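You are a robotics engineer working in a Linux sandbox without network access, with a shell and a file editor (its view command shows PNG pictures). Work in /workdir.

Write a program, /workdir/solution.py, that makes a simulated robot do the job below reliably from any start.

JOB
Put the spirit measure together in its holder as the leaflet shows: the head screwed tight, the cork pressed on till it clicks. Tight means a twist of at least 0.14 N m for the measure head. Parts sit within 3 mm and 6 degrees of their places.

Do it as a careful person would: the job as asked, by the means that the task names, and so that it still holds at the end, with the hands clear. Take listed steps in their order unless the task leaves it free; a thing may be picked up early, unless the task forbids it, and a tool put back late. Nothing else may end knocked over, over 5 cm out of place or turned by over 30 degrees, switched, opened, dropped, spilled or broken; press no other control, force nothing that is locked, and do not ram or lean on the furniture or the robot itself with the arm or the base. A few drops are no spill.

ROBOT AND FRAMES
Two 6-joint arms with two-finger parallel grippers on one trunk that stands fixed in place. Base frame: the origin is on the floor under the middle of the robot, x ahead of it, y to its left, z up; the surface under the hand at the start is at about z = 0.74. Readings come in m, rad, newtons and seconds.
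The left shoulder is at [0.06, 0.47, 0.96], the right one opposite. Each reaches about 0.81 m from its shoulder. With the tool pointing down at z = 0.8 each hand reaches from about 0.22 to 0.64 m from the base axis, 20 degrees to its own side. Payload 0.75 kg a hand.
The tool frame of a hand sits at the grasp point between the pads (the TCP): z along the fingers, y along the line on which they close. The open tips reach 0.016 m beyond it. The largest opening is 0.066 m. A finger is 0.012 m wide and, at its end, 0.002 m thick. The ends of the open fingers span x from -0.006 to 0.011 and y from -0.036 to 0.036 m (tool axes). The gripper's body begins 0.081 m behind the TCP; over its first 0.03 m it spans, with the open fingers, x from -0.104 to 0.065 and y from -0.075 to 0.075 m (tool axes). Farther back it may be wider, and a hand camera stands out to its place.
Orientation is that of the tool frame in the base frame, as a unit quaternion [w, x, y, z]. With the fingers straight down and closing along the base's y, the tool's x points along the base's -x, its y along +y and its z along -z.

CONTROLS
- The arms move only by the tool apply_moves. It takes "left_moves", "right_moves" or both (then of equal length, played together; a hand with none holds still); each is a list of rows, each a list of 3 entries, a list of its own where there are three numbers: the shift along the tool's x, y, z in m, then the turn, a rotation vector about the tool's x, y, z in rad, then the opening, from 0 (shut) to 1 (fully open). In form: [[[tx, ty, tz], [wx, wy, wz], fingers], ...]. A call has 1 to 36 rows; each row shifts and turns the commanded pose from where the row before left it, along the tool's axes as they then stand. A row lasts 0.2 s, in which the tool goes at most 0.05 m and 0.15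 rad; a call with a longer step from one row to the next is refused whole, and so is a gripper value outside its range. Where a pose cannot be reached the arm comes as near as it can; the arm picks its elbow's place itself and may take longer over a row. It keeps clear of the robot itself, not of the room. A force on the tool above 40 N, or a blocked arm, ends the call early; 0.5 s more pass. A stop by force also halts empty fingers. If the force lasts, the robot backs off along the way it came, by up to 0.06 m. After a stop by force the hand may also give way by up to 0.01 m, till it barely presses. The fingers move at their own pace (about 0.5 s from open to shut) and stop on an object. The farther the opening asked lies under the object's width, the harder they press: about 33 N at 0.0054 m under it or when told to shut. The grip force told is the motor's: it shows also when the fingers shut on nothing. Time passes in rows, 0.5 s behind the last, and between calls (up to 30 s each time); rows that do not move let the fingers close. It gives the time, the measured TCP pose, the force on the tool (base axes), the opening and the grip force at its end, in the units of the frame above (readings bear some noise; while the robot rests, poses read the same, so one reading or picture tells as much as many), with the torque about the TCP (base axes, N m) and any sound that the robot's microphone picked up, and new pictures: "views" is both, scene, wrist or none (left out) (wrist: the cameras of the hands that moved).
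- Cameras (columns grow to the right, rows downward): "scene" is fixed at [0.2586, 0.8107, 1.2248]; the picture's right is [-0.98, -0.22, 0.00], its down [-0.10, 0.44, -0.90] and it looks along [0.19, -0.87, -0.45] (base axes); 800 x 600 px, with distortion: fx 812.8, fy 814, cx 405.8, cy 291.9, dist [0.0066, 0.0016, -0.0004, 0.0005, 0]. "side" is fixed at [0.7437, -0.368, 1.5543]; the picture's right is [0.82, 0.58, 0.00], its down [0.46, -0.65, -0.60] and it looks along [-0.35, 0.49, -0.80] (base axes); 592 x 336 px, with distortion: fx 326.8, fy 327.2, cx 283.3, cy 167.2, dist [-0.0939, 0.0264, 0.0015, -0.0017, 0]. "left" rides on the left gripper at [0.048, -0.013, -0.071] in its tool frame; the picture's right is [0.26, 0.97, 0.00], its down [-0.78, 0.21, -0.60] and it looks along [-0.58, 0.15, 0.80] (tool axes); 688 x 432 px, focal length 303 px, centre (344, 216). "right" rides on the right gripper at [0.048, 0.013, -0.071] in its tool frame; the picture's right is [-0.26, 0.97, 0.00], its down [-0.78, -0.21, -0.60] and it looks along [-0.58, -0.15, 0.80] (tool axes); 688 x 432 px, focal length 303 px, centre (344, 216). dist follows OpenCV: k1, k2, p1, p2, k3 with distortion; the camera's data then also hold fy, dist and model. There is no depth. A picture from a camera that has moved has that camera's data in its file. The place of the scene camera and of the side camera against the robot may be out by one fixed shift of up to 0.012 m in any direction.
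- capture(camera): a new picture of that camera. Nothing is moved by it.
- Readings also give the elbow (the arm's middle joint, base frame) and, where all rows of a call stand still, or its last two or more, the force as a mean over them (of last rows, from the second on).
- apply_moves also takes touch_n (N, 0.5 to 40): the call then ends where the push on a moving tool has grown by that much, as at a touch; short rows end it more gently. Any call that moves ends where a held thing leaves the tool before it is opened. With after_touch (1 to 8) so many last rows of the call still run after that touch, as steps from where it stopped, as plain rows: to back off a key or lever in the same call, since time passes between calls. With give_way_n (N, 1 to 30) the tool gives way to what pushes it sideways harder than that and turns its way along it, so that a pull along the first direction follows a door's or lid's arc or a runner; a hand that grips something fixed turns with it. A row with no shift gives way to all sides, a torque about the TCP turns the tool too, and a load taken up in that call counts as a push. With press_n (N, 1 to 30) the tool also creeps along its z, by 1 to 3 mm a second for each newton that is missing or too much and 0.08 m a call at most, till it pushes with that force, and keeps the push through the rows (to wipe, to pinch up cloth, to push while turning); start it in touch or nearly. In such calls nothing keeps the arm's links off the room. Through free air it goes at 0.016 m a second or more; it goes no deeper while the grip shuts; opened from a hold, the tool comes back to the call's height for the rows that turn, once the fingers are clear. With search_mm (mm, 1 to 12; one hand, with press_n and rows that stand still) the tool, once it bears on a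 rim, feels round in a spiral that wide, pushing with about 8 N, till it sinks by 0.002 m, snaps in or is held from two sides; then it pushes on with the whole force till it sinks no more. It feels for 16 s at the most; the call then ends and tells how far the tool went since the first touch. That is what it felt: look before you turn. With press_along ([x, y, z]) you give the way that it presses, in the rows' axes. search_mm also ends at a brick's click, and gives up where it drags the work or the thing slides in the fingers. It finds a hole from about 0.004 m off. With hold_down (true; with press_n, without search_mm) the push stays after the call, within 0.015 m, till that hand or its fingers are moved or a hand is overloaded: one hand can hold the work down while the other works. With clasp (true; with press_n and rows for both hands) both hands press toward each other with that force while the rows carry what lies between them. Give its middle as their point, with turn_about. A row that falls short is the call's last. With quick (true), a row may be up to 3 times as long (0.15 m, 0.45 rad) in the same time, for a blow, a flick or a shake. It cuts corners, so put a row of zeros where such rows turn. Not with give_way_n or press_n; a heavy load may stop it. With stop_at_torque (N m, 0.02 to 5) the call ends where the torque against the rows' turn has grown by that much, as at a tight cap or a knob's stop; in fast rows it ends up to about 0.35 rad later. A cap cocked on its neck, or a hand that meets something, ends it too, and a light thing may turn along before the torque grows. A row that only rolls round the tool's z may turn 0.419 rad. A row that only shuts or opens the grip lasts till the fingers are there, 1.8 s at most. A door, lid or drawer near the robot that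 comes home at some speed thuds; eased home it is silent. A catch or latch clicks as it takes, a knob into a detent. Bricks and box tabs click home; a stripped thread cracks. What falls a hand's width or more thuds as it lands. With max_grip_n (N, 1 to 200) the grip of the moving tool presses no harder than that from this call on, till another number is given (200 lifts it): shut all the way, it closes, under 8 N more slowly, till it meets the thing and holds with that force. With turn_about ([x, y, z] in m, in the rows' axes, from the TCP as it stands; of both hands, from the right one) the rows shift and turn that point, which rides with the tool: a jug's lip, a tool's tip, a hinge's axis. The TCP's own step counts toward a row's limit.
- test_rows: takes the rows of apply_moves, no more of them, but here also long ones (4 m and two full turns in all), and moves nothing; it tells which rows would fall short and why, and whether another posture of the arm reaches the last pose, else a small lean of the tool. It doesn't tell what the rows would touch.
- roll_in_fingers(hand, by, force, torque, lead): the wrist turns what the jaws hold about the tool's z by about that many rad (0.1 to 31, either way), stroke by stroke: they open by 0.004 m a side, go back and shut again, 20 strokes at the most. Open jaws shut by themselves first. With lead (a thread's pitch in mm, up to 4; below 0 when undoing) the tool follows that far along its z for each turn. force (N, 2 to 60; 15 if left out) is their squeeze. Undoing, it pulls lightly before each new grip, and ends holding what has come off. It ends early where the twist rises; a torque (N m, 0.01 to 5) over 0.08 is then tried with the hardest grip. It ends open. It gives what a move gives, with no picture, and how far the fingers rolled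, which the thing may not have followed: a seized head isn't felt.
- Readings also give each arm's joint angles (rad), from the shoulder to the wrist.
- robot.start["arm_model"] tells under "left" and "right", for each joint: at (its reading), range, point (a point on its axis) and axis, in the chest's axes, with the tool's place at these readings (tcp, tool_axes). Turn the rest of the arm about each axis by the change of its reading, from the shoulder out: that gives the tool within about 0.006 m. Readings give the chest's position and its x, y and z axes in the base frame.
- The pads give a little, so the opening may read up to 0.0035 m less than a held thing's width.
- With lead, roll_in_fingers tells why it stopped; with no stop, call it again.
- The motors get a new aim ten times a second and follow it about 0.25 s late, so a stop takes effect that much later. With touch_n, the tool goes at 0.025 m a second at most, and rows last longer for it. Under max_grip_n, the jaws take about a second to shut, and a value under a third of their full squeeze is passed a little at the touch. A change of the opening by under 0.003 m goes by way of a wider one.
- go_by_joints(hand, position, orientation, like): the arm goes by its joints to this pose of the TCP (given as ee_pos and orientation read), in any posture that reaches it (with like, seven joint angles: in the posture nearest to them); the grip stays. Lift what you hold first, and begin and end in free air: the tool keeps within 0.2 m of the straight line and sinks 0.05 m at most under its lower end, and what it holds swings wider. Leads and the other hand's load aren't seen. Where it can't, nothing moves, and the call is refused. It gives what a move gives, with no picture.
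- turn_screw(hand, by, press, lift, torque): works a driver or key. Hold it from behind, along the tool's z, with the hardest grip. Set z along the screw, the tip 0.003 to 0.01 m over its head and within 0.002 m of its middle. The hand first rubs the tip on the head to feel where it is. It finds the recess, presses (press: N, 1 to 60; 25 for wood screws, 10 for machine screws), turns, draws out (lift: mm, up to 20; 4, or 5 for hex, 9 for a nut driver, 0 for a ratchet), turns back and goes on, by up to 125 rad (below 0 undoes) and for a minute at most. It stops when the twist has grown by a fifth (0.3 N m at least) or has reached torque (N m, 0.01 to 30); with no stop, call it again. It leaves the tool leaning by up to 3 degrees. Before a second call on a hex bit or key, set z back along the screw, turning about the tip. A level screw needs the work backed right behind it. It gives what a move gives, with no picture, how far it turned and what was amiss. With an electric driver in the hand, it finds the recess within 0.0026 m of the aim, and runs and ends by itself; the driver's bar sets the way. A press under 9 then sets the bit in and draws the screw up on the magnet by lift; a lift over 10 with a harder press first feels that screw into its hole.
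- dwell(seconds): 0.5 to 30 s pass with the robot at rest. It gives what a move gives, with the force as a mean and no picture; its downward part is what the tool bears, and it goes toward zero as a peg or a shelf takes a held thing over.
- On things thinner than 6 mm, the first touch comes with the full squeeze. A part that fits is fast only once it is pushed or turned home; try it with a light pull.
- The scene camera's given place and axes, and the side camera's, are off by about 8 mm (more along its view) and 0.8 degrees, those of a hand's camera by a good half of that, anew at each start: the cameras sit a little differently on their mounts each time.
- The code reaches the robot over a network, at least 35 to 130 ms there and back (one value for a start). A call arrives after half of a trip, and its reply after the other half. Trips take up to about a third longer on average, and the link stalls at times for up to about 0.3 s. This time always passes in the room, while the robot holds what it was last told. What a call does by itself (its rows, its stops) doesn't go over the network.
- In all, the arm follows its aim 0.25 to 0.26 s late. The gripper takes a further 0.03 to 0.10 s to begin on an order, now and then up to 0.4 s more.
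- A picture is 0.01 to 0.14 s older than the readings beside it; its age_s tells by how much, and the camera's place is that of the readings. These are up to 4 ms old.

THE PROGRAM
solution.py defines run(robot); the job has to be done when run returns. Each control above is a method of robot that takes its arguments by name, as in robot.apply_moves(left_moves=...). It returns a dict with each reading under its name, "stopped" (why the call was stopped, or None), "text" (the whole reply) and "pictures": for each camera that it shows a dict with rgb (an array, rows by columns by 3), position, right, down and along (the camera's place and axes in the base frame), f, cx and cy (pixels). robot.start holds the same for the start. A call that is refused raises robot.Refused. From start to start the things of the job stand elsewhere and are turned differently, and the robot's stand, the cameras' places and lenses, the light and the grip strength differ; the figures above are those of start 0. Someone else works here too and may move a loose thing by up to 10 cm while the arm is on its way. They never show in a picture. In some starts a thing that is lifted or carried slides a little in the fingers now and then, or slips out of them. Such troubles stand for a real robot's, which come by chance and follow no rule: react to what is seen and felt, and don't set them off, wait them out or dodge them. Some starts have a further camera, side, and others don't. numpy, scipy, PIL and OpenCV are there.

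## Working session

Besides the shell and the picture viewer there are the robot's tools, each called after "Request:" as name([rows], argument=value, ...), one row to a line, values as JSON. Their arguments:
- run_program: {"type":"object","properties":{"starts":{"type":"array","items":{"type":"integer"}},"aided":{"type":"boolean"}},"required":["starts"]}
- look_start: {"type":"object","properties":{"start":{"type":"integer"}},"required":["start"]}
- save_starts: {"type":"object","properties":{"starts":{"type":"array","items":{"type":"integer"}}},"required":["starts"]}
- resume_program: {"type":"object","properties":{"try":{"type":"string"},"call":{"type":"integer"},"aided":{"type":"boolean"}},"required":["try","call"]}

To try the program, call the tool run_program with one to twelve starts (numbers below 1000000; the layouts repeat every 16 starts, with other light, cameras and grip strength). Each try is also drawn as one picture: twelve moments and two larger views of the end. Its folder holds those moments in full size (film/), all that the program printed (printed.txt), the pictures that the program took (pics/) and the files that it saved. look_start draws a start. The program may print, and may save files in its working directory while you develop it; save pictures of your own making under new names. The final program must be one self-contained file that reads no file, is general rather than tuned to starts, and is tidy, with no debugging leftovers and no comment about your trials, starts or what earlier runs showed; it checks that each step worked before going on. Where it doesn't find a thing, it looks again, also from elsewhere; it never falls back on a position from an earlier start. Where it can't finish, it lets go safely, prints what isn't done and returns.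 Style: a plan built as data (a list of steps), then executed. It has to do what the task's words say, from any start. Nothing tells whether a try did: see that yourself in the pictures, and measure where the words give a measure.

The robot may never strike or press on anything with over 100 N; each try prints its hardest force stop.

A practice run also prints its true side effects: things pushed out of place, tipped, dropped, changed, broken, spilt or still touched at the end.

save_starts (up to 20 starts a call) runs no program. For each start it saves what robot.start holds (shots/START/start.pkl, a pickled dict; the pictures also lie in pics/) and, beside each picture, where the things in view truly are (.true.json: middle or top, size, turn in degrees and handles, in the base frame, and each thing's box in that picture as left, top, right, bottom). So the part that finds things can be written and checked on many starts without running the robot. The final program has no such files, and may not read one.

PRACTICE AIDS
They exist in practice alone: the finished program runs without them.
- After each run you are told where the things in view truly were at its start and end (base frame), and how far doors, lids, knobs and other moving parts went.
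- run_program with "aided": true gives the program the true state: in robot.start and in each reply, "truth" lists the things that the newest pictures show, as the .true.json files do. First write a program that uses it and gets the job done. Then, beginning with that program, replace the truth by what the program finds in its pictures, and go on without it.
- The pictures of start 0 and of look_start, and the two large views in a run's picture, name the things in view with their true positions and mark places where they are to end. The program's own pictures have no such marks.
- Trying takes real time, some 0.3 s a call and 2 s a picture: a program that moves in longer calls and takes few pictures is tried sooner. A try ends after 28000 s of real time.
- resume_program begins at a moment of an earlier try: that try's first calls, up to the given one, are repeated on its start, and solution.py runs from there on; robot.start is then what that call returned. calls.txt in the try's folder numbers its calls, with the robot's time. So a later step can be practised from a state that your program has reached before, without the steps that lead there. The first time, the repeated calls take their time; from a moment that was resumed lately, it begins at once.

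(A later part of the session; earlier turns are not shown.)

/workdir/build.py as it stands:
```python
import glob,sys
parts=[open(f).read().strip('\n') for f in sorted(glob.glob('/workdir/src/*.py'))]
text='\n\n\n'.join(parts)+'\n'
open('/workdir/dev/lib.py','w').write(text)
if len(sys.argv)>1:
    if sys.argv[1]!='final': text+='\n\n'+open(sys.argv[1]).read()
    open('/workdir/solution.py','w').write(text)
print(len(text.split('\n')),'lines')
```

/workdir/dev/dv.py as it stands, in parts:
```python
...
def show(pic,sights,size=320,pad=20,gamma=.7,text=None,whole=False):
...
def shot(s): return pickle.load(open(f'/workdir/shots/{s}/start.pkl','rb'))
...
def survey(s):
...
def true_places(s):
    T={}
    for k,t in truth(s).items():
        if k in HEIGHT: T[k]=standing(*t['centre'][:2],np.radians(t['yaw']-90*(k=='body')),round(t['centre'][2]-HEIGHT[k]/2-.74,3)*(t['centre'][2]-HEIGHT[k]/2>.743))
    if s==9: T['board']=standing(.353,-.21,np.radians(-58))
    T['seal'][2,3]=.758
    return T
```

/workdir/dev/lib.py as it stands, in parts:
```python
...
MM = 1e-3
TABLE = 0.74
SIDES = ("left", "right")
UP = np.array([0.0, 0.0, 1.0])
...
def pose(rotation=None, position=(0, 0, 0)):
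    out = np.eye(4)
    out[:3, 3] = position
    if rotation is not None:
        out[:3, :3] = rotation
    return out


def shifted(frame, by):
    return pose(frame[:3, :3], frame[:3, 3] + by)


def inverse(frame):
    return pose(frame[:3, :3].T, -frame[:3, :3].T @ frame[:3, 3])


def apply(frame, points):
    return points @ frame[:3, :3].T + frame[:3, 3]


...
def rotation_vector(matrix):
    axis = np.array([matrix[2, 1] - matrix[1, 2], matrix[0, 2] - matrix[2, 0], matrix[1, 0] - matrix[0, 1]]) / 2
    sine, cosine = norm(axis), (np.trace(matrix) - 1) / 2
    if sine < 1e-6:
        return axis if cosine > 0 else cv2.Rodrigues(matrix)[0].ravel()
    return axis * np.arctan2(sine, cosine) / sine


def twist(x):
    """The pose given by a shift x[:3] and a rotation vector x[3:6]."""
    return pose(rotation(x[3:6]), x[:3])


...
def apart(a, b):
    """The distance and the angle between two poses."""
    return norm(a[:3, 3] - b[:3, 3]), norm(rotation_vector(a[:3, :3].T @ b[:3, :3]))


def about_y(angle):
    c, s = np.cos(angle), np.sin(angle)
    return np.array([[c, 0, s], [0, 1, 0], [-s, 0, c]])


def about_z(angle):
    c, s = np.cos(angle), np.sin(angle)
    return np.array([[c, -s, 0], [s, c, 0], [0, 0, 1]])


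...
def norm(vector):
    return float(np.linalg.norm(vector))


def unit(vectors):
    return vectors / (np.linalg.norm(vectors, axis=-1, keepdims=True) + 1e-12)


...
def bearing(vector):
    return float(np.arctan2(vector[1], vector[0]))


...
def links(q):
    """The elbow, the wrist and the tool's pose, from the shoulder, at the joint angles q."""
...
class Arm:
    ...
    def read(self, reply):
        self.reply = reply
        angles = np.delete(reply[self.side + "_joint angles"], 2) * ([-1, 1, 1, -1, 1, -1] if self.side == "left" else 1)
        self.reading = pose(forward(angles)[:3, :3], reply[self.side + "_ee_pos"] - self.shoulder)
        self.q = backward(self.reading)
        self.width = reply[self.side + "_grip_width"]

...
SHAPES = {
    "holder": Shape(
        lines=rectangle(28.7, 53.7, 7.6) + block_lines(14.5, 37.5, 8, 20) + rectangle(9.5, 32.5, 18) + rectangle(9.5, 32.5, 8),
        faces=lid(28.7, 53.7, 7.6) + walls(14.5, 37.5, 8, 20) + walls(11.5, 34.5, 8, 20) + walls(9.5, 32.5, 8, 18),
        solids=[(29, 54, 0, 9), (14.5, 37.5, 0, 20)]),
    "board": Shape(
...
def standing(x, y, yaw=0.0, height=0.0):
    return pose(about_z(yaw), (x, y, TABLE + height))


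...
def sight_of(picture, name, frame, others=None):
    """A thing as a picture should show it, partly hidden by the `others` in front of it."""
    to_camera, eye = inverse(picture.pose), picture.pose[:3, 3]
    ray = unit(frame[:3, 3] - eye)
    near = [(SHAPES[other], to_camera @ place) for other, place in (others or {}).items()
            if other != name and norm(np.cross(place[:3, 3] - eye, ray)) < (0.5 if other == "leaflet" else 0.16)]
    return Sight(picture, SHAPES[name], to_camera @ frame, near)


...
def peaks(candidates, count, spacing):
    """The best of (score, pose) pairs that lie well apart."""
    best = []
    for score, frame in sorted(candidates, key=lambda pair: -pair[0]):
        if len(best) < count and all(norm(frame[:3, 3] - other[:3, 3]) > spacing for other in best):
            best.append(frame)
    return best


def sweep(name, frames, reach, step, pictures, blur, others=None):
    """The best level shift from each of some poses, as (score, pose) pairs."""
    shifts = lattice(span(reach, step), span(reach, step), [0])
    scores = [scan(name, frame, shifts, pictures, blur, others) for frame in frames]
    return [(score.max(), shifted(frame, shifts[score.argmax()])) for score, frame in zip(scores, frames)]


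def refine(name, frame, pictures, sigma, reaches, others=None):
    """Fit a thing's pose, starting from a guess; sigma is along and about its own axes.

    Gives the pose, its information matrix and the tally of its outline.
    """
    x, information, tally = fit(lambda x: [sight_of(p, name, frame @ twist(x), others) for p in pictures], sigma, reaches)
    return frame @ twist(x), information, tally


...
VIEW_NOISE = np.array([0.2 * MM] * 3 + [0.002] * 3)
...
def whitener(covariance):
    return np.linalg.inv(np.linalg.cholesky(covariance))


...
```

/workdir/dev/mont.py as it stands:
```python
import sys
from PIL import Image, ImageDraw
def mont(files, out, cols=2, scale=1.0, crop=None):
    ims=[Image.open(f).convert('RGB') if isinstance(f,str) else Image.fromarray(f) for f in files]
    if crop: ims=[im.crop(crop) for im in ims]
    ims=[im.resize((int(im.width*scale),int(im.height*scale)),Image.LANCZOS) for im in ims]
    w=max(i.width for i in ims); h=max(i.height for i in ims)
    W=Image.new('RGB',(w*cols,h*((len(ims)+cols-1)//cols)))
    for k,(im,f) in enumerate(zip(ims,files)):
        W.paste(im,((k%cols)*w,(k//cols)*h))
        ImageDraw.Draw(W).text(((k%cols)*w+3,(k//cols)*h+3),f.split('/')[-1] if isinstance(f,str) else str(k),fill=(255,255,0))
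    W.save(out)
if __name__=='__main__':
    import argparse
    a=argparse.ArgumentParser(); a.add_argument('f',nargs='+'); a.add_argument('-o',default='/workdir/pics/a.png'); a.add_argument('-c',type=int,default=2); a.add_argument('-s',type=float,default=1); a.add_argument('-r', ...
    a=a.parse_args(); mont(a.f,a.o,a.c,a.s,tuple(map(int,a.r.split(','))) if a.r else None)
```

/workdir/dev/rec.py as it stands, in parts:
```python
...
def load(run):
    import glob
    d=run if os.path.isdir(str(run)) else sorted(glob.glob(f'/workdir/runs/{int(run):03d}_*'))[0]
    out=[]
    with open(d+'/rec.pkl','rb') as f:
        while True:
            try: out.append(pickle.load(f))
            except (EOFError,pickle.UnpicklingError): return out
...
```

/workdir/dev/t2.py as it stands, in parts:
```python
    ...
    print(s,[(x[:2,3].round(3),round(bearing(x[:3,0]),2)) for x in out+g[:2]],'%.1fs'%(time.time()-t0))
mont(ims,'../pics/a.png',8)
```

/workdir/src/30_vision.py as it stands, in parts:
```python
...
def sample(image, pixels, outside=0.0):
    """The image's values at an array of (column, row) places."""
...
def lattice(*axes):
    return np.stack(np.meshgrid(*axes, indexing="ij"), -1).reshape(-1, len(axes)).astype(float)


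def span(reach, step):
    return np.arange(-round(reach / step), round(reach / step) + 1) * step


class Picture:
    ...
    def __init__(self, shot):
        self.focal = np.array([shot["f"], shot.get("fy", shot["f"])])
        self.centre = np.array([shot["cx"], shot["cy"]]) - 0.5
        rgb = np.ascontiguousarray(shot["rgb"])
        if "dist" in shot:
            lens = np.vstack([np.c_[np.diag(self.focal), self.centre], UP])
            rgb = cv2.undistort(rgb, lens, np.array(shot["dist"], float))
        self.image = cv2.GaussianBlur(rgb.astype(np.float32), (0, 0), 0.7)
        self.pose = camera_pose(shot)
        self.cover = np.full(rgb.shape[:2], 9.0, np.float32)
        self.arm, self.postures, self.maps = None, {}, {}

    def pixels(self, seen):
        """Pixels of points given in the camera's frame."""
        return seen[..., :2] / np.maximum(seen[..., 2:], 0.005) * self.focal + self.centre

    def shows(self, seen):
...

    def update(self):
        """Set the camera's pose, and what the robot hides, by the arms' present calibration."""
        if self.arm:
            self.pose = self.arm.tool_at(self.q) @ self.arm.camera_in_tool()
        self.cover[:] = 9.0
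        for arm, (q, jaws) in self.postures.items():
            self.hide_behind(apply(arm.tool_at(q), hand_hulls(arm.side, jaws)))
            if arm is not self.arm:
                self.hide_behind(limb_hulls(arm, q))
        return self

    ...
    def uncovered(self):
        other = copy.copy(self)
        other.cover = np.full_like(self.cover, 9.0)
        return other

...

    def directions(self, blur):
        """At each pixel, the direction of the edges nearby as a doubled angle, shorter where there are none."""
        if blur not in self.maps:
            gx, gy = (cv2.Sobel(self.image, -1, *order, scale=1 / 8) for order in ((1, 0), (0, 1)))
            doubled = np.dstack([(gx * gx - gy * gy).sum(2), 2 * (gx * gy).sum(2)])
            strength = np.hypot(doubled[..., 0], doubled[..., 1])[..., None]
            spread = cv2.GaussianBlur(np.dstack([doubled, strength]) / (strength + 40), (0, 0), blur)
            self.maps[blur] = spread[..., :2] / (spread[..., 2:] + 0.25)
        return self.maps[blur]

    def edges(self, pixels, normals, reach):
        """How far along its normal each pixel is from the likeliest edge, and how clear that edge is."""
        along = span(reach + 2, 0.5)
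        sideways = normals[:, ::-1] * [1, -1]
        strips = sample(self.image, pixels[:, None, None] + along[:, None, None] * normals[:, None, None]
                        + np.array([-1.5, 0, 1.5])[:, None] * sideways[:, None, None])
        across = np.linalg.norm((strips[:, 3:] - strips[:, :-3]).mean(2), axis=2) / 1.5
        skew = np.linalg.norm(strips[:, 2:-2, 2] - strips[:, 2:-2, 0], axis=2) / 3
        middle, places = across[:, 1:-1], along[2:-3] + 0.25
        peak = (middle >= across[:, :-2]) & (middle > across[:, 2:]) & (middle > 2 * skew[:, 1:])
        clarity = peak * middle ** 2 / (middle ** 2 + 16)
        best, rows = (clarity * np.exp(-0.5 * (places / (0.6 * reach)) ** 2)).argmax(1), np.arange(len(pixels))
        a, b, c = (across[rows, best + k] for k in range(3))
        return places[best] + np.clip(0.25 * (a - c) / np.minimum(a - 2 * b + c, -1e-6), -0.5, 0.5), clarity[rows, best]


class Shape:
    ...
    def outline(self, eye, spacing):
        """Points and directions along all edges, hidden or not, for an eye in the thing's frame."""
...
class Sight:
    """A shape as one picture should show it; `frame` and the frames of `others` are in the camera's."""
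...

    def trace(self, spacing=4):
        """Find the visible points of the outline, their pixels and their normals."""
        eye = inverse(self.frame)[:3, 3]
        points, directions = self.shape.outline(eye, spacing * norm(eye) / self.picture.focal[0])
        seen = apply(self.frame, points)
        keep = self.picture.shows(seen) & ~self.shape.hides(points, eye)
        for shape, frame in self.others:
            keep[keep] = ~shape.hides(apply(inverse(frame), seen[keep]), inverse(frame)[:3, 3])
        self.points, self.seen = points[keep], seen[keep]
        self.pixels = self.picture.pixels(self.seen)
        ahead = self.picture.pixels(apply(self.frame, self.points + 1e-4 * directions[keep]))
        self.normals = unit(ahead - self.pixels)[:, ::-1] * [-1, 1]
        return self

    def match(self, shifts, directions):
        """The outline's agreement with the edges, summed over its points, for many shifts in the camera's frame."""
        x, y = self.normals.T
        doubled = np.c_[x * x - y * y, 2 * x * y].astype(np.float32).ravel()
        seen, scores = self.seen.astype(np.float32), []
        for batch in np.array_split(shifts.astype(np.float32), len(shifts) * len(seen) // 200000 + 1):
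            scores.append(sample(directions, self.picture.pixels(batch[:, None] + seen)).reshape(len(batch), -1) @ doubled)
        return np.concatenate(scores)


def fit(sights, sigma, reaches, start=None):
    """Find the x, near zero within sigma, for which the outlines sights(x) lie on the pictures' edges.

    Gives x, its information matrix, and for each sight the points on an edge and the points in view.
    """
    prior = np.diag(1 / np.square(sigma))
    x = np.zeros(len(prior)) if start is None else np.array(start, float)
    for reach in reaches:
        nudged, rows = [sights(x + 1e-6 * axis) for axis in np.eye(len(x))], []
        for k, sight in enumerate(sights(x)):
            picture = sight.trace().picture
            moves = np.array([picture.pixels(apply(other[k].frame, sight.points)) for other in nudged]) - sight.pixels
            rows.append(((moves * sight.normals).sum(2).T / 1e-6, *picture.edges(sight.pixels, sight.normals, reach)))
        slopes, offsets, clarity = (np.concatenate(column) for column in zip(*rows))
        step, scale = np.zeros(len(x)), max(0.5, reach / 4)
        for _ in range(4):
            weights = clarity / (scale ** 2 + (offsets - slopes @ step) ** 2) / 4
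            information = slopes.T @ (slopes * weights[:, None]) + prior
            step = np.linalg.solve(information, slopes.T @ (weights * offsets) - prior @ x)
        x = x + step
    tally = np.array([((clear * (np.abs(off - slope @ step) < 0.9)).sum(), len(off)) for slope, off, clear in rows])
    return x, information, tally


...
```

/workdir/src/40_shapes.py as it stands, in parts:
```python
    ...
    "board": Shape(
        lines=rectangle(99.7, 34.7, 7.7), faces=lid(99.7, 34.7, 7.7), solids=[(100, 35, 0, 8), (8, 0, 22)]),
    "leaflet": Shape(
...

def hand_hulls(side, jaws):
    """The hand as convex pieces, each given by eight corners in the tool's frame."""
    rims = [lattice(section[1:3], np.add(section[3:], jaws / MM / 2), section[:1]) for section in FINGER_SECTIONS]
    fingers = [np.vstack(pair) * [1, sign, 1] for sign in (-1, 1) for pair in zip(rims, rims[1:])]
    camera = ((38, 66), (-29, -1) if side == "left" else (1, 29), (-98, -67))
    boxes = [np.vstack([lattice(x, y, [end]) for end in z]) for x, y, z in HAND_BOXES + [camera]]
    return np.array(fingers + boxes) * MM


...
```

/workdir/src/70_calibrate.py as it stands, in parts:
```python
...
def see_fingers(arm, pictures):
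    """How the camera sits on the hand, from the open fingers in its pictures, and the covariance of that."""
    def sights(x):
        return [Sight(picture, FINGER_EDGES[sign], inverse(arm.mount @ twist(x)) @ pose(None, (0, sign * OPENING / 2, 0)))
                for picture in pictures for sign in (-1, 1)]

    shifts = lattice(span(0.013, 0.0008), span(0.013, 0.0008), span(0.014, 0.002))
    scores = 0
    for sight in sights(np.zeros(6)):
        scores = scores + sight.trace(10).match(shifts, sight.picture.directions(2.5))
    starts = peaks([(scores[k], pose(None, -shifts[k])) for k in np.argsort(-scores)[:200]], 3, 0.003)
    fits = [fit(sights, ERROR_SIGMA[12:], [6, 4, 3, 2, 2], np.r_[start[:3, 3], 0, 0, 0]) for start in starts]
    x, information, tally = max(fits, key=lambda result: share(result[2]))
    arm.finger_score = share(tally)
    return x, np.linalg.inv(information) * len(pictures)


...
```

```bash
cd /workdir/dev && cat > ba2.py <<'E'
from dv import *
import sys
from scipy.optimize import least_squares
O=pickle.load(open('obs1.pkl','rb'))
def gravity(q):
    e,w,T=links(q); a1=about_z(q[0])[:,1]; fore=about_z(q[0])@about_y(q[1]+q[2]); a3=fore[:,2]; a4=(fore@about_z(q[3]))[:,1]
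    h=w+T[:3,2]*.09; m=[(e*.5,.8),(e,.3),((e+w)/2,.6),(w,.2),(h,.8)]; g=np.array([0,0,-9.81])
    tq=lambda p0,ax,ms: sum(np.cross(p-p0,g*k)@ax for p,k in ms)
    return np.array([0,tq(0*e,a1,m),tq(e,a1,m[2:]),tq(w,a3,m[4:]),tq(w,a4,m[4:]),0])
SH={'left':np.array([.06,.47,.96]),'right':np.array([.06,-.47,.96])}
def solve(s,model,verbose=False):
    D=O[s]; T=D['T']; obs=[]
    for i,side,q,n,F,I,sh,d,np_ in D['obs']:
        if sh<(.7 if n in('holder','board','cork') else .5) or (n=='body' and s in(3,8)) or (n=='board' and s in(0,1,2)): continue
        C=np.linalg.inv(I)+np.diag(VIEW_NOISE**2)
        if n not in('holder',):
            ray=unit(inverse(F)[:3,3]); C[:3,:3]+=np.outer(ray,ray)*(.015*F[2,3])**2; W=np.zeros((6,6)); W[:3,:3]=whitener(C[:3,:3])
        else: W=whitener(C)
        obs.append((side,q,n,F,W,gravity(q)))
    names=[n for n in T if n!='holder']
    sig=np.r_[.03,.03,.03,.05,.05,.05,[model.get('bt',1e-6)]*3,[model.get('br',1e-6)]*3,[.005]*3,[.01]*3,np.array([0,1,1,3,3,0])*model.get('k',0)+1e-7,[model.get('sc',1e-6)]*6,[model.get('len',1e-6)]*3]
    N=len(sig); K0=np.array(model.get('K0',np.zeros(6)))
    def res(x):
        r=[x[:2*N]/np.tile(sig,2),x[2*N+3:]/model.get('anchor',.0004)]
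        P={n:shifted(T[n],np.r_[x[2*N+3+2*k:2*N+5+2*k],0]) for k,n in enumerate(names)}; P['holder']=standing(*(x[2*N:2*N+3]+np.r_[T['holder'][:2,3],0]))
        M={}
        for k,side in enumerate(SIDES):
            e=x[k*N:(k+1)*N]; m,C=D['fing'][side]; r.append(whitener(C)@(e[12:18]-m)); M[side]=(e,shifted(twist(e[6:12]),SH[side]),D['mount'][side]@twist(e[12:18]))
        cache={}
        for side,q,n,F,W,g in obs:
            key=id(q)
            if key not in cache:
                e,B,Mt=M[side]; qq=q+e[:6]+(e[18:24]+K0)*g+e[24:30]*(q-[0,.5,1.3,0,1.1,0]); el,wr,To=links(qq); To[:3,3]+=unit(el)*e[30]+unit(wr-el)*e[31]+To[:3,2]*e[32]
                cache[key]=inverse(B@To@Mt)
            off=inverse(F)@cache[key]@P[n]; o=W@np.r_[off[:3,3],rotation_vector(off[:3,:3]) if n=='holder' else np.zeros(3)]
            u=o@o/16+1e-12; r.append(o*np.sqrt(np.log1p(u)/u))
        return np.concatenate(r)
    R=least_squares(res,np.zeros(2*N+3+2*len(names)),x_scale=np.r_[sig,sig,.01,.01,.01,[.001]*2*len(names)],max_nfev=8)
    return 2*R.cost,R.x[:2*N].reshape(2,N),R.x[2*N:2*N+3]+np.r_[T['holder'][:2,3],0],sum(6 if o[2]=='holder' else 3 for o in obs)
if __name__=='__main__':
  for s in map(int,sys.argv[1:]):
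    for name,model in dict(plain={},base=dict(bt=.006,br=.02),flex=dict(k=.01),flexbase=dict(k=.01,bt=.006,br=.02),flexsc=dict(k=.01,sc=.01),flexlen=dict(k=.01,len=.002)).items():
        c,x,H,n=solve(s,model); print(s,name,n,round(c),H)
        if name in('flex','flexbase','flexlen'):
            for e in x: print('    dq',(e[:6]*1e3).round().astype(int),'base',(e[6:12]*1e3).round().astype(int),'k',(e[19:23]*1e3).round(1),'len',(e[30:]*1e3).round(1))
E
export OMP_NUM_THREADS=1; (python ba2.py 4 > /tmp/a4.txt &  python ba2.py 13 > /tmp/a13.txt; wait); cat /tmp/a4.txt /tmp/a13.txt
```

```text
4 plain 180 1840 [ 0.4787 -0.0696  0.0005]
4 base 180 1724 [ 0.4784 -0.0698  0.0006]
4 flex 180 1170 [ 0.479  -0.0702 -0.0008]
    dq [ 12 -14  -6  -2  62  16] base [0 0 0 0 0 0] k [  4.3 -12.4 -10.1  40.6] len [ 0.  0. -0.]
    dq [-17   9  10  21  51 -13] base [0 0 0 0 0 0] k [-0.2 -7.7 -5.5 12.6] len [ 0.  0. -0.]
4 flexbase 180 752 [ 0.4786 -0.0705  0.0017]
    dq [ 3  4 -5 12 52 11] base [ 4 -3  0 -4  4  2] k [  0.1  -0.8 -13.6  15.3] len [0. 0. 0.]
    dq [-6 -1  0 20 44 -9] base [ 4 -1  1  4 -4 -3] k [ 0.2  0.1 -3.3  4. ] len [ 0.  0. -0.]
4 flexsc 180 994 [ 0.4788 -0.0701  0.0004]
4 flexlen 180 925 [ 0.4792 -0.0697  0.0002]
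    dq [ 9 33 -3  0 56 10] base [0 0 0 0 0 0] k [-2.6 -3.1  0.9 17.5] len [3.9 3.2 0.5]
    dq [-17   2   8  21  53 -15] base [0 0 0 0 0 0] k [  0.5  -5.4 -19.   -1.3] len [ 1.3  2.7 -1.4]
13 plain 219 550 [ 0.4797  0.0795 -0.0066]
13 base 219 375 [ 0.48    0.08   -0.0013]
13 flex 219 453 [ 0.4797  0.0799 -0.0062]
    dq [-13  -5 -11  19  -6  12] base [0 0 0 0 0 0] k [ 0.7  1.7 13.4  8.7] len [-0. -0. -0.]
    dq [-27  13 -11  60  28  30] base [0 0 0 0 0 0] k [-1.  -1.1  3.  18.6] len [ 0.  0. -0.]
13 flexbase 219 303 [ 0.48    0.0798 -0.0025]
    dq [-6 13 -9 22 -8 12] base [-1 -1  5 -8  2 -3] k [ 0.2 -0.1 19.   8.2] len [-0. -0. -0.]
    dq [-11 -20  11  58  29  30] base [11 -2 -2  8 13 -5] k [ 0.7 -1.1  6.3  6.5] len [ 0. -0. -0.]
13 flexsc 219 392 [ 0.4797  0.0801 -0.0062]
13 flexlen 219 431 [ 0.4796  0.0802 -0.0059]
    dq [-14  13  -6  20  -8  11] base [0 0 0 0 0 0] k [-0.3 -2.2 -0.1  5.3] len [-1.  -1.6 -2.6]
    dq [-26  22 -27  59  32  31] base [0 0 0 0 0 0] k [-1.4  2.8 -3.9  8.3] len [ 1.9  0.2 -1.6]
```

```bash
cd /workdir/dev && cat > t5.py <<'E'
from dv import *
O=pickle.load(open('obs1.pkl','rb'))
PROBE=dict(body=[(0,5),(15,50),(0,80)],spring=[(0,6),(0,11),(0,16),(3,11)],plunger=[(0,18),(0,30),(0,40),(3,30)],seal=[(15.5,5)],chamber=[(12,10),(12,25)],head=[(15,10),(15,20)],cork=[(9,6),(9,14)],board=[(25,8)],holder=[(22,8)])
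R={k:[] for k in PROBE}; TB=[]; ims=[]
for s in range(16):
    c,P=survey(s); D=O[s]; done=set()
    for i,side,q,n,F,I,sh,d,np_ in D['obs']:
        if sh<.35 or i<10: continue
        p=P[i]; G=lattice(np.arange(.25,.65,.02),span(.45,.02),[.74]); S=apply(inverse(p.pose),G); S=S[p.shows(S)]; tb=np.median(sample(p.image,p.pixels(S)),0)
        pts=np.array([[r*np.cos(a),r*np.sin(a),z] for r,z in PROBE[n] for a in np.arange(8)*np.pi/4])*MM
        col=np.median(sample(p.image,p.pixels(apply(F,pts))),0); R[n].append(np.log((col+4)/(tb+4))); TB.append(tb)
        if s in(4,9) and n not in done: done.add(n); ims.append(show(p,[Sight(p,SHAPES[n],F)],170,10,text=f'{sh:.2f}'))
print('table',np.percentile(TB,[2,50,98],axis=0))
for n,v in R.items():
    v=np.array(v); f=np.c_[v.mean(1),v[:,0]-v[:,2],v[:,1]-(v[:,0]+v[:,2])/2]; print(n,len(v),np.percentile(f,[3,50,97],axis=0).T.round(2).tolist())
mont(ims,'../pics/a.png',9)
E
python t5.py
```

```text
table [[ 85.4694 100.2112 117.0603]
 [104.3312 123.547  147.0349]
 [126.2444 154.5867 184.0758]]
body 48 [[-3.46, -0.58, -0.29], [-0.05, 0.25, 0.4], [-0.11, -0.03, 0.05]]
spring 58 [[-0.65, -0.32, -0.0], [0.09, 0.28, 0.39], [-0.04, -0.02, 0.0]]
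plunger 60 [[-1.5, -0.69, -0.05], [0.61, 0.99, 1.44], [0.14, 0.28, 0.32]]
seal 39 [[-1.14, -0.36, -0.29], [1.46, 1.61, 1.66], [-0.52, -0.49, -0.46]]
chamber 49 [[-2.33, -0.2, -0.08], [-0.12, 0.03, 0.21], [-0.09, -0.01, 0.02]]
head 49 [[-3.46, -1.21, -0.67], [0.26, 0.35, 0.41], [-0.06, -0.04, -0.0]]
cork 47 [[-1.44, -0.45, -0.26], [0.65, 0.96, 1.01], [0.0, 0.04, 0.08]]
board 49 [[-3.53, 0.53, 0.61], [0.3, 0.42, 0.47], [-0.0, 0.01, 0.03]]
holder 93 [[-1.46, 0.05, 0.41], [0.34, 0.42, 0.46], [-0.02, 0.0, 0.02]]
```

View /workdir/pics/a.png

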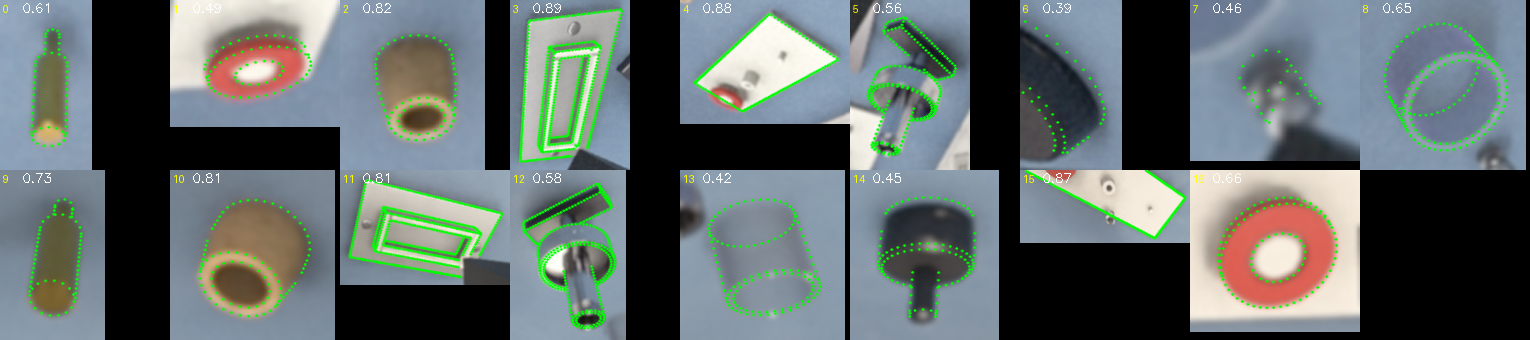

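```bash
cd /workdir && python - <<'E'
p='/workdir/src/30_vision.py'; s=open(p).read()
i=s.index("    def directions("); j=s.index("    def edges")
s=s[:i]+'''    def directions(self, blur):
        """At each pixel, the direction of the edges nearby as a doubled angle, and whether the robot leaves it free."""
        if blur not in self.maps:
            gx, gy = (cv2.Sobel(self.image, -1, *order, scale=1 / 8) for order in ((1, 0), (0, 1)))
            doubled = np.dstack([(gx * gx - gy * gy).sum(2), 2 * (gx * gy).sum(2)])
            strength, free = np.hypot(doubled[..., :1], doubled[..., 1:]), self.cover[..., None] > 1
            spread = cv2.GaussianBlur(free * np.dstack([doubled, strength]) / (strength + 40), (0, 0), blur)
            self.maps = {blur: free * np.dstack([spread[..., :2] / (spread[..., 2:] + 0.25), free])}
        return self.maps[blur]

'''+s[j:]
s=s.replace("        self.cover[:] = 9.0\n","        self.cover[:], self.maps = 9.0, {}\n")
s=s.replace("        other.cover = np.full_like(self.cover, 9.0)\n","        other.cover, other.maps = np.full_like(self.cover, 9.0), {}\n")
s=s.replace("def trace(self, spacing=4):","def trace(self, spacing=4, everywhere=False):")
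s=s.replace("keep = self.picture.shows(seen) & ~self","keep = (everywhere | self.picture.shows(seen)) & ~self")
i=s.index("    def match("); j=s.index("def fit(")
s=s[:i]+'''    def match(self, shifts, blur):
        """For many shifts in the camera's frame: the outline's summed agreement with the edges, and its points in view."""
        x, y = self.normals.T
        weights = np.zeros((len(x), 3, 2), np.float32)
        weights[:, 0, 0], weights[:, 1, 0], weights[:, 2, 1] = x * x - y * y, 2 * x * y, 1
        seen, maps, sums = self.seen.astype(np.float32), self.picture.directions(blur), []
        for batch in np.array_split(shifts.astype(np.float32), len(shifts) * len(seen) // 100000 + 1):
            values = sample(maps, self.picture.pixels(batch[:, None] + seen))
            sums.append(values.reshape(len(batch), -1) @ weights.reshape(-1, 2))
        return np.vstack(sums).T


'''+s[j:]
s=s.replace('''        self.focal = np.array([shot["f"], shot.get("fy", shot["f"])])
        self.centre = np.array([shot["cx"], shot["cy"]]) - 0.5''','''        self.focal = np.float32([shot["f"], shot.get("fy", shot["f"])])
        self.centre = np.float32([shot["cx"], shot["cy"]]) - 0.5''')
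open(p,'w').write(s)
p='/workdir/src/70_calibrate.py'; s=open(p).read()
s=s.replace("sight.trace(10).match(shifts, sight.picture.directions(2.5))","sight.trace(10).match(shifts, 2.5)[0]")
open(p,'w').write(s)
p='/workdir/src/40_shapes.py'; s=open(p).read()
s=s.replace('''

def hand_hulls''','''
# Where a thing's colour shows (radius, height), its brightness, warmth and greenness as logarithms, and their spread.
TINTS = {
    "leaflet": ((0, 0), (5.1, 0.1, 0), (9, 9, 9)),
    "holder": ((20, 8), (4.9, 0.05, 0), (9, 0.2, 0.1)),
    "board": ((26, 8), (5.35, 0.07, 0), (0.4, 0.2, 0.1)),
    "body": ((5, 40), (4.2, -0.08, 0), (0.8, 0.3, 0.15)),
    "spring": ((2, 11), (4.5, -0.08, 0), (0.6, 0.2, 0.1)),
    "plunger": ((2, 30), (4.2, 0.65, 0.27), (0.8, 0.35, 0.12)),
    "seal": ((15.5, 4), (4.4, 1.2, -0.48), (0.7, 0.4, 0.2)),
    "chamber": ((10, 18), (4.65, -0.25, 0), (0.7, 0.35, 0.15)),
    "head": ((14, 14), (3.4, 0, -0.03), (0.6, 0.25, 0.15)),
    "cork": ((8, 9), (4.4, 0.6, 0.05), (0.6, 0.25, 0.1)),
}


def hand_hulls''')
s=s.replace("solids=[(100, 35, 0, 8), (8, 0, 22)]),","solids=[(100, 35, 0, 8)]),")
open(p,'w').write(s)
E
cat > src/60_find.py <<'E'
# ---------------------------------------------------------------- finding things

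TINT_AXES = np.array([[1 / 3, 1, -0.5], [1 / 3, 0, 1], [1 / 3, -1, -0.5]])


def sight_of(picture, name, frame, others=None):
    """A thing as a picture should show it, partly hidden by the `others` in front of it."""
    to_camera, eye = inverse(picture.pose), picture.pose[:3, 3]
    ray = unit(frame[:3, 3] - eye)
    near = [(SHAPES[other], to_camera @ place) for other, place in (others or {}).items()
            if other not in (name, "leaflet") and (1 - (unit(place[:3, 3] - eye) @ ray) ** 2) ** 0.5 < 0.15 / norm(place[:3, 3] - eye)]
    return Sight(picture, SHAPES[name], to_camera @ frame, near)


def tint_match(name, frame, shifts, picture):
    """How well the colours at a thing's place suit it, from 0 to 1, for many shifts."""
    (radius, height), tint, spread = TINTS[name]
    probes = apply(frame, np.array([about_z(k * np.pi / 3) @ (radius, 0, height) for k in range(6)]) * MM)
    colours = sample(picture.image, picture.pixels(apply(inverse(picture.pose), shifts[:, None] + probes)))
    return np.exp(-0.5 * (((np.log(colours + 4) @ TINT_AXES - tint) / spread) ** 2).sum(2)).mean(1)


def scan(name, frame, shifts, pictures, blur, others=None):
    """How well a thing agrees with the pictures at each of many small shifts from a pose."""
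    total, count = np.zeros(len(shifts)), 20
    some = frame[:3, 3] + shifts[::len(shifts) // 12 + 1]
    for picture in pictures:
        if name == "leaflet" or picture.shows(apply(inverse(picture.pose), some)).any():
            sight = sight_of(picture, name, frame, others).trace(2.5 * blur, True)
            if len(sight.points):
                agreement, points = sight.match(shifts @ picture.pose[:3, :3], blur)
                weight = min(1, 40 / len(sight.points))
                total += weight * agreement * (0.4 + 0.6 * tint_match(name, frame, shifts, picture))
                count += weight * points
    return total / count


def peaks(candidates, count, spacing):
    """The best of (score, pose) pairs that lie well apart."""
    best = []
    for score, frame in sorted(candidates, key=lambda pair: -pair[0]):
        if len(best) < count and all(norm(frame[:3, 3] - other[:3, 3]) > spacing for other in best):
            best.append(frame)
    return best


def sweep(name, frames, reach, step, pictures, blur, others=None):
    """The best level shift from each of some poses, as (score, pose) pairs."""
    shifts = lattice(span(reach, step), span(reach, step), [0])
    scores = [scan(name, frame, shifts, pictures, blur, others) for frame in frames]
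    return [(score.max(), shifted(frame, shifts[score.argmax()])) for score, frame in zip(scores, frames)]


def refine(name, frame, pictures, sigma, reaches, others=None):
    """Fit a thing's pose, starting from a guess; sigma is along and about its own axes.

    Gives the pose, its information matrix and the tally of its outline.
    """
    x, information, tally = fit(lambda x: [sight_of(p, name, frame @ twist(x), others) for p in pictures], sigma, reaches)
    return frame @ twist(x), information, tally


def ground(places, name, points):
    """The height of what a thing would stand on at some points; not a number where there is no room for it."""
    heights = np.full(len(points), TABLE)
    for other, place in places.items():
        local = apply(inverse(place), points)
        x, y = np.abs(local[:, :2].T)
        if other == name:
            continue
        if other == "leaflet":
            heights[(local[:, 0] > 0) & (y < 0.21)] = np.nan
        elif other in ("board", "holder"):
            length, width = SHAPES[other].solids[0][:2]
            heights[(x < length) & (y < width)] += 0.008 if name != "board" else np.nan
        else:
            heights[np.hypot(x, y) < RADIUS[other] + RADIUS.get(name, 0) - 0.004] = np.nan
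    return heights


RADIUS = {"body": 0.02, "spring": 0.006, "plunger": 0.006, "seal": 0.021, "chamber": 0.021, "head": 0.025, "cork": 0.012}


def candidates(places, name, rests, centres, pictures, step):
    """The likeliest poses of a thing that rests in one of some ways within 0.05 of one of some centres."""
    found, shifts = [], lattice(span(0.05, step), span(0.05, step), [0])
    for centre in centres:
        shifts[:, 2] = 0
        shifts[:, 2] = ground(places, name, shifts + (*centre, TABLE)) - TABLE
        free = shifts[np.isfinite(shifts[:, 2])]
        for rest in rests if len(free) else ():
            frame = standing(*centre) @ rest
            scores = scan(name, frame, free, pictures, max(2.0, step / 0.002))
            found.append((scores.max(), shifted(frame, free[scores.argmax()])))
    return found
E
python build.py; cd dev; cat > t6.py <<'E'
from dv import *
import sys
ims=[]
for s in map(int,sys.argv[1:]):
    c,P=survey(s); T=true_places(s); P=P[12:20]+[P[2],P[8]]; pl=dict(c.places); t0=time.time(); out=[]
    C=lattice(np.arange(.3,.75,.1),np.arange(-.45,.5,.1))
    for n in ('leaflet','board','body','head','seal','chamber','cork','plunger','spring'):
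        step=.0025; cs=C; rests=[np.eye(4)]
        if n=='leaflet': rests=[pose(about_z(a)) for a in span(.3,.06)]; step=.005; cs=lattice([.62,.72],span(.3,.1))
        if n=='board': rests=[pose(about_z(a)) for a in np.arange(18)*np.pi/18]; step=.007
        if n=='seal': rests=[np.eye(4),pose(None,UP*.01)]
        t1=time.time(); F=candidates(pl,n,rests,cs,P,step); B=peaks(F,2,.025 if n not in('board','leaflet') else .08); sc=[[a for a,f in F if f is b][0] for b in B]
        pl[n]=B[0]; e=norm(B[0][:2,3]-T[n][:2,3])*1e3 if n in T else -1
        out.append(f'{n[:4]} {sc[0]:.2f}/{sc[1]:.2f} {e:.0f}'+('!!' if e>15 else '')+(f' {time.time()-t1:.1f}s' if s==0 else '')+(f' {B[0][:2,3].round(2)}{bearing(B[0][:3,0]):.2f}' if n=='leaflet' else ''))
    print(s,' | '.join(out),'%.0fs'%(time.time()-t0),flush=True)
E
export OMP_NUM_THREADS=1; (python t6.py 0 1 2 3 4 5 6 7 > /tmp/a.txt &  python t6.py 8 9 10 11 12 13 14 15 > /tmp/b.txt; wait); cat /tmp/a.txt /tmp/b.txt
```

```text
984 lines
0 leaf 0.45/0.28 -1 5.2s [0.68 0.08]0.00 | boar 0.32/0.11 8 4.7s | body 0.11/0.11 2 2.5s | head 0.32/0.10 2 1.3s | seal 0.40/0.12 3 1.9s | cham 0.30/0.12 1 1.3s | cork 0.39/0.08 1 0.8s | plun 0.26/0.06 1 0.8s | spri 0.16/0.08 2 0.7s 19s
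1 leaf 0.44/0.27 -1 [ 0.71 -0.04]0.12 | boar 0.32/0.11 8 | body 0.16/0.11 5 | head 0.31/0.13 3 | seal 0.45/0.11 8 | cham 0.34/0.10 4 | cork 0.37/0.11 3 | plun 0.28/0.07 4 | spri 0.12/0.07 5 19s
2 leaf 0.42/0.31 -1 [ 0.64 -0.03]-0.06 | boar 0.42/0.13 10 | body 0.14/0.11 8 | head 0.30/0.15 8 | seal 0.48/0.11 6 | cham 0.36/0.09 7 | cork 0.39/0.08 6 | plun 0.31/0.07 8 | spri 0.12/0.10 7 18s
3 leaf 0.43/0.28 -1 [ 0.68 -0.08]-0.06 | boar 0.45/0.13 13 | body 0.13/0.10 91!! | head 0.29/0.07 13 | seal 0.45/0.07 9 | cham 0.16/0.15 12 | cork 0.33/0.06 7 | plun 0.28/0.05 8 | spri 0.15/0.06 6 19s
4 leaf 0.40/0.25 -1 [ 0.6  -0.22]0.00 | boar 0.44/0.14 10 | body 0.12/0.09 14 | head 0.29/0.07 13 | seal 0.41/0.09 14 | cham 0.31/0.13 11 | cork 0.35/0.07 11 | plun 0.18/0.04 10 | spri 0.11/0.06 13 19s
5 leaf 0.43/0.31 -1 [0.62 0.1 ]-0.06 | boar 0.45/0.11 11 | body 0.14/0.09 4 | head 0.31/0.11 7 | seal 0.46/0.09 9 | cham 0.27/0.12 5 | cork 0.35/0.09 4 | plun 0.31/0.06 4 | spri 0.13/0.08 5 15s
6 leaf 0.49/0.31 -1 [ 0.65 -0.02]0.12 | boar 0.41/0.10 13 | body 0.12/0.12 202!! | head 0.33/0.09 9 | seal 0.33/0.10 13 | cham 0.13/0.11 635!! | cork 0.40/0.07 11 | plun 0.30/0.06 10 | spri 0.14/0.08 11 16s
7 leaf 0.44/0.27 -1 [0.66 0.  ]-0.12 | boar 0.44/0.15 4 | body 0.09/0.09 7 | head 0.16/0.07 16!! | seal 0.42/0.11 7 | cham 0.38/0.14 3 | cork 0.36/0.07 7 | plun 0.26/0.06 8 | spri 0.12/0.07 8 16s
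8 leaf 0.43/0.28 -1 [0.63 0.08]0.12 | boar 0.32/0.10 4 | body 0.12/0.12 276!! | head 0.14/0.08 637!! | seal 0.10/0.09 493!! | cham 0.09/0.09 133!! | cork 0.37/0.10 5 | plun 0.27/0.07 5 | spri 0.15/0.07 4 19s
9 leaf 0.44/0.30 -1 [ 0.66 -0.06]0.18 | boar 0.36/0.12 5 | body 0.17/0.12 5 | head 0.29/0.10 1 | seal 0.43/0.09 5 | cham 0.33/0.12 3 | cork 0.37/0.11 4 | plun 0.32/0.06 6 | spri 0.10/0.08 33!! 19s
10 leaf 0.44/0.28 -1 [ 0.64 -0.02]-0.12 | boar 0.35/0.11 3 | body 0.15/0.09 2 | head 0.29/0.08 2 | seal 0.43/0.08 5 | cham 0.20/0.13 1 | cork 0.23/0.08 4 | plun 0.21/0.06 2 | spri 0.12/0.08 1 19s
11 leaf 0.45/0.29 -1 [ 0.66 -0.08]0.24 | boar 0.38/0.12 1 | body 0.17/0.13 3 | head 0.28/0.10 6 | seal 0.42/0.12 0 | cham 0.38/0.13 3 | cork 0.38/0.09 4 | plun 0.25/0.05 1 | spri 0.14/0.08 2 19s
12 leaf 0.41/0.28 -1 [ 0.67 -0.12]-0.18 | boar 0.29/0.11 10 | body 0.11/0.10 7 | head 0.28/0.12 11 | seal 0.42/0.08 12 | cham 0.26/0.09 6 | cork 0.32/0.09 8 | plun 0.17/0.07 9 | spri 0.16/0.06 7 18s
13 leaf 0.45/0.31 -1 [0.68 0.15]-0.24 | boar 0.37/0.11 6 | body 0.20/0.09 7 | head 0.29/0.10 6 | seal 0.37/0.09 8 | cham 0.30/0.16 4 | cork 0.39/0.09 5 | plun 0.23/0.06 11 | spri 0.09/0.07 10 17s
14 leaf 0.43/0.26 -1 [ 0.66 -0.14]0.12 | boar 0.44/0.15 11 | body 0.12/0.09 10 | head 0.23/0.11 12 | seal 0.42/0.10 11 | cham 0.34/0.10 9 | cork 0.42/0.08 9 | plun 0.20/0.06 7 | spri 0.15/0.07 8 17s
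15 leaf 0.47/0.31 -1 [ 0.72 -0.02]-0.12 | boar 0.37/0.15 11 | body 0.17/0.10 8 | head 0.28/0.10 7 | seal 0.51/0.10 3 | cham 0.19/0.13 7 | cork 0.35/0.08 7 | plun 0.33/0.07 6 | spri 0.11/0.08 7 17s
```

```bash
cd /workdir/dev && cat > t7.py <<'E'
from dv import *
c,P=survey(8); ims=[]
for p in P[12:20]:
    im=(255*(p.image/255)**.7).astype(np.uint8); im[p.cover<1,0]+=40; ims.append(im)
mont(ims,'../pics/a.png',4,.55)
E
python t7.py
```

```text
(no output)
```

View /workdir/pics/a.png

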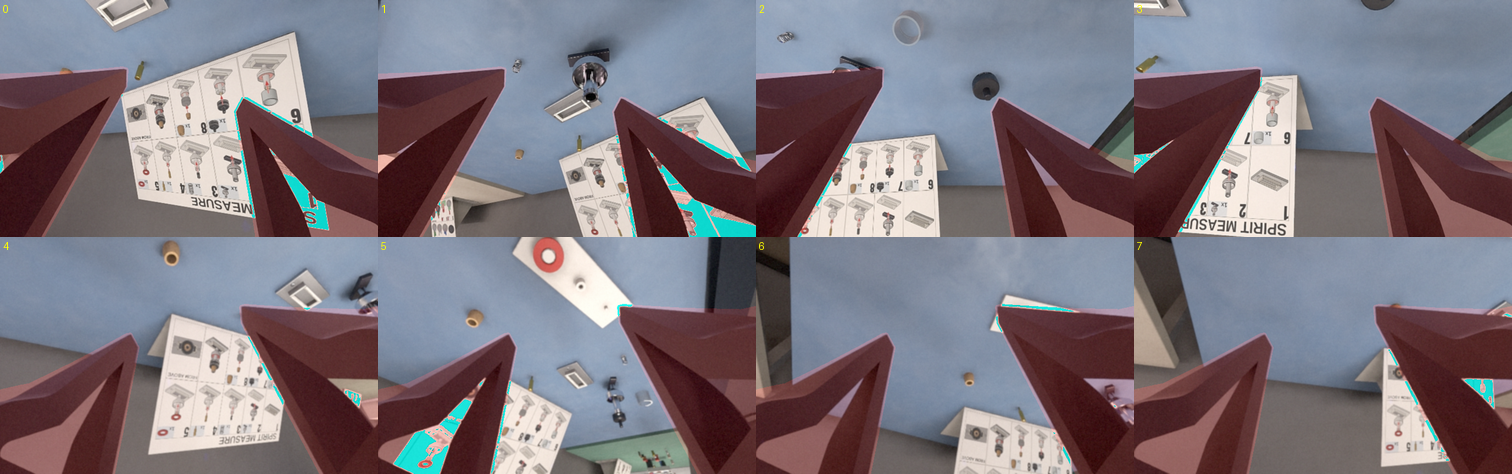

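```bash
cd /workdir/dev && cat > t7.py <<'E'
from dv import *
c,P=survey(8); ims=[]; T=true_places(8); P=P[12:20]+[P[2],P[8]]
for n in ('head','seal','chamber'):
    G=lattice(span(.012,.002),span(.012,.002),[0])
    for i,p in enumerate(P):
        g=sight_of(p,n,T[n]).trace(5,True); a,k=g.match(G@p.pose[:3,:3],2.); j=a.argmax()
        if k.max()>0: print(n,i,len(g.points),a[j].round(1),k[j].round(),G[j],tint_match(n,T[n],G,p)[j].round(2),g.frame[:3,3].round(2)); ims.append(show(p,[g],150,text=n))
mont(ims,'../pics/a.png',9)
E
python t7.py
```

```text
head 2 79 37.6 79.0 [-0.004 -0.004  0.   ] 0.81 [ 0.08 -0.07  0.34]
head 3 92 13.6 22.0 [ 0.    -0.004  0.   ] 0.0 [ 0.08 -0.18  0.22]
head 5 32 5.9 32.0 [-0.004 -0.012  0.   ] 0.65 [0.21 0.24 0.67]
head 8 56 0.4 2.0 [ 0.006 -0.012  0.   ] 0.8 [0.16 0.13 0.37]
seal 5 59 40.5 59.0 [-0.002 -0.002  0.   ] 0.96 [-0.03 -0.13  0.23]
seal 6 48 2.7 11.0 [-0.012 -0.012  0.   ] 0.0 [ 0.13 -0.06  0.29]
seal 7 46 0.0 0.0 [-0.012 -0.012  0.   ] 0.0 [ 0.2  -0.19  0.21]
chamber 2 85 44.0 85.0 [-0.002 -0.002  0.   ] 0.97 [-0.05 -0.15  0.27]
chamber 5 45 13.4 45.0 [-0.004  0.     0.   ] 0.96 [0.24 0.13 0.55]
chamber 8 83 29.8 58.0 [-0.002 -0.002  0.   ] 0.97 [ 0.18 -0.    0.27]
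```

View /workdir/pics/a.png

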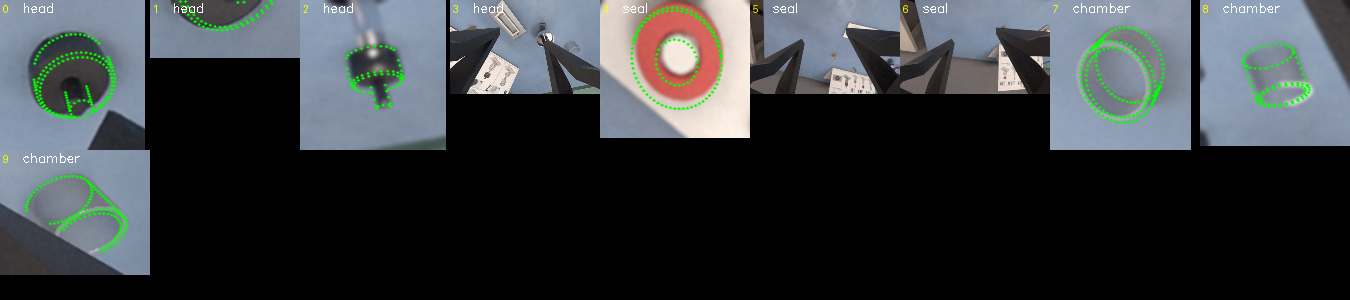

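```bash
cd /workdir/dev && cat > t7.py <<'E'
from dv import *
c,P=survey(8); T=true_places(8); P=P[12:20]+[P[2],P[8]]
n='head'
for cen in ((.5,.45),(.461,.415),(.5,.35)):
  G=lattice(span(.05,.0025),span(.05,.0025),[0]); F=standing(*cen)
  for i,p in enumerate(P):
    s=scan(n,F,G,[p],2.)
    if s.max()>0: print(cen,i,s.max().round(2),G[s.argmax()]+F[:3,3])
  s=scan(n,F,G,P,2.); print('all',s.max().round(2),G[s.argmax()]+F[:3,3])
print(ground(dict(c.places),'head',np.array([[.461,.415,.74]])))
E
python t7.py
```

```text
(0.5, 0.45) 2 0.28 [0.4575 0.41   0.74  ]
(0.5, 0.45) 3 0.07 [0.4625 0.41   0.74  ]
(0.5, 0.45) 5 0.09 [0.4575 0.4075 0.74  ]
(0.5, 0.45) 8 0.01 [0.4675 0.4    0.74  ]
all 0.23 [0.4575 0.41   0.74  ]
(0.461, 0.415) 2 0.29 [0.4585 0.41   0.74  ]
(0.461, 0.415) 3 0.08 [0.461 0.41  0.74 ]
(0.461, 0.415) 5 0.09 [0.4585 0.41   0.74  ]
(0.461, 0.415) 8 0.03 [0.4585 0.365  0.74  ]
all 0.24 [0.4585 0.41   0.74  ]
(0.5, 0.35) 1 0.01 [0.545 0.3   0.74 ]
(0.5, 0.35) 2 0.07 [0.4525 0.4    0.74  ]
(0.5, 0.35) 3 0.03 [0.46 0.4  0.74]
(0.5, 0.35) 5 0.09 [0.4575 0.4    0.74  ]
(0.5, 0.35) 8 0.04 [0.46   0.3675 0.74  ]
all 0.09 [0.4575 0.4    0.74  ]
[0.74]
```

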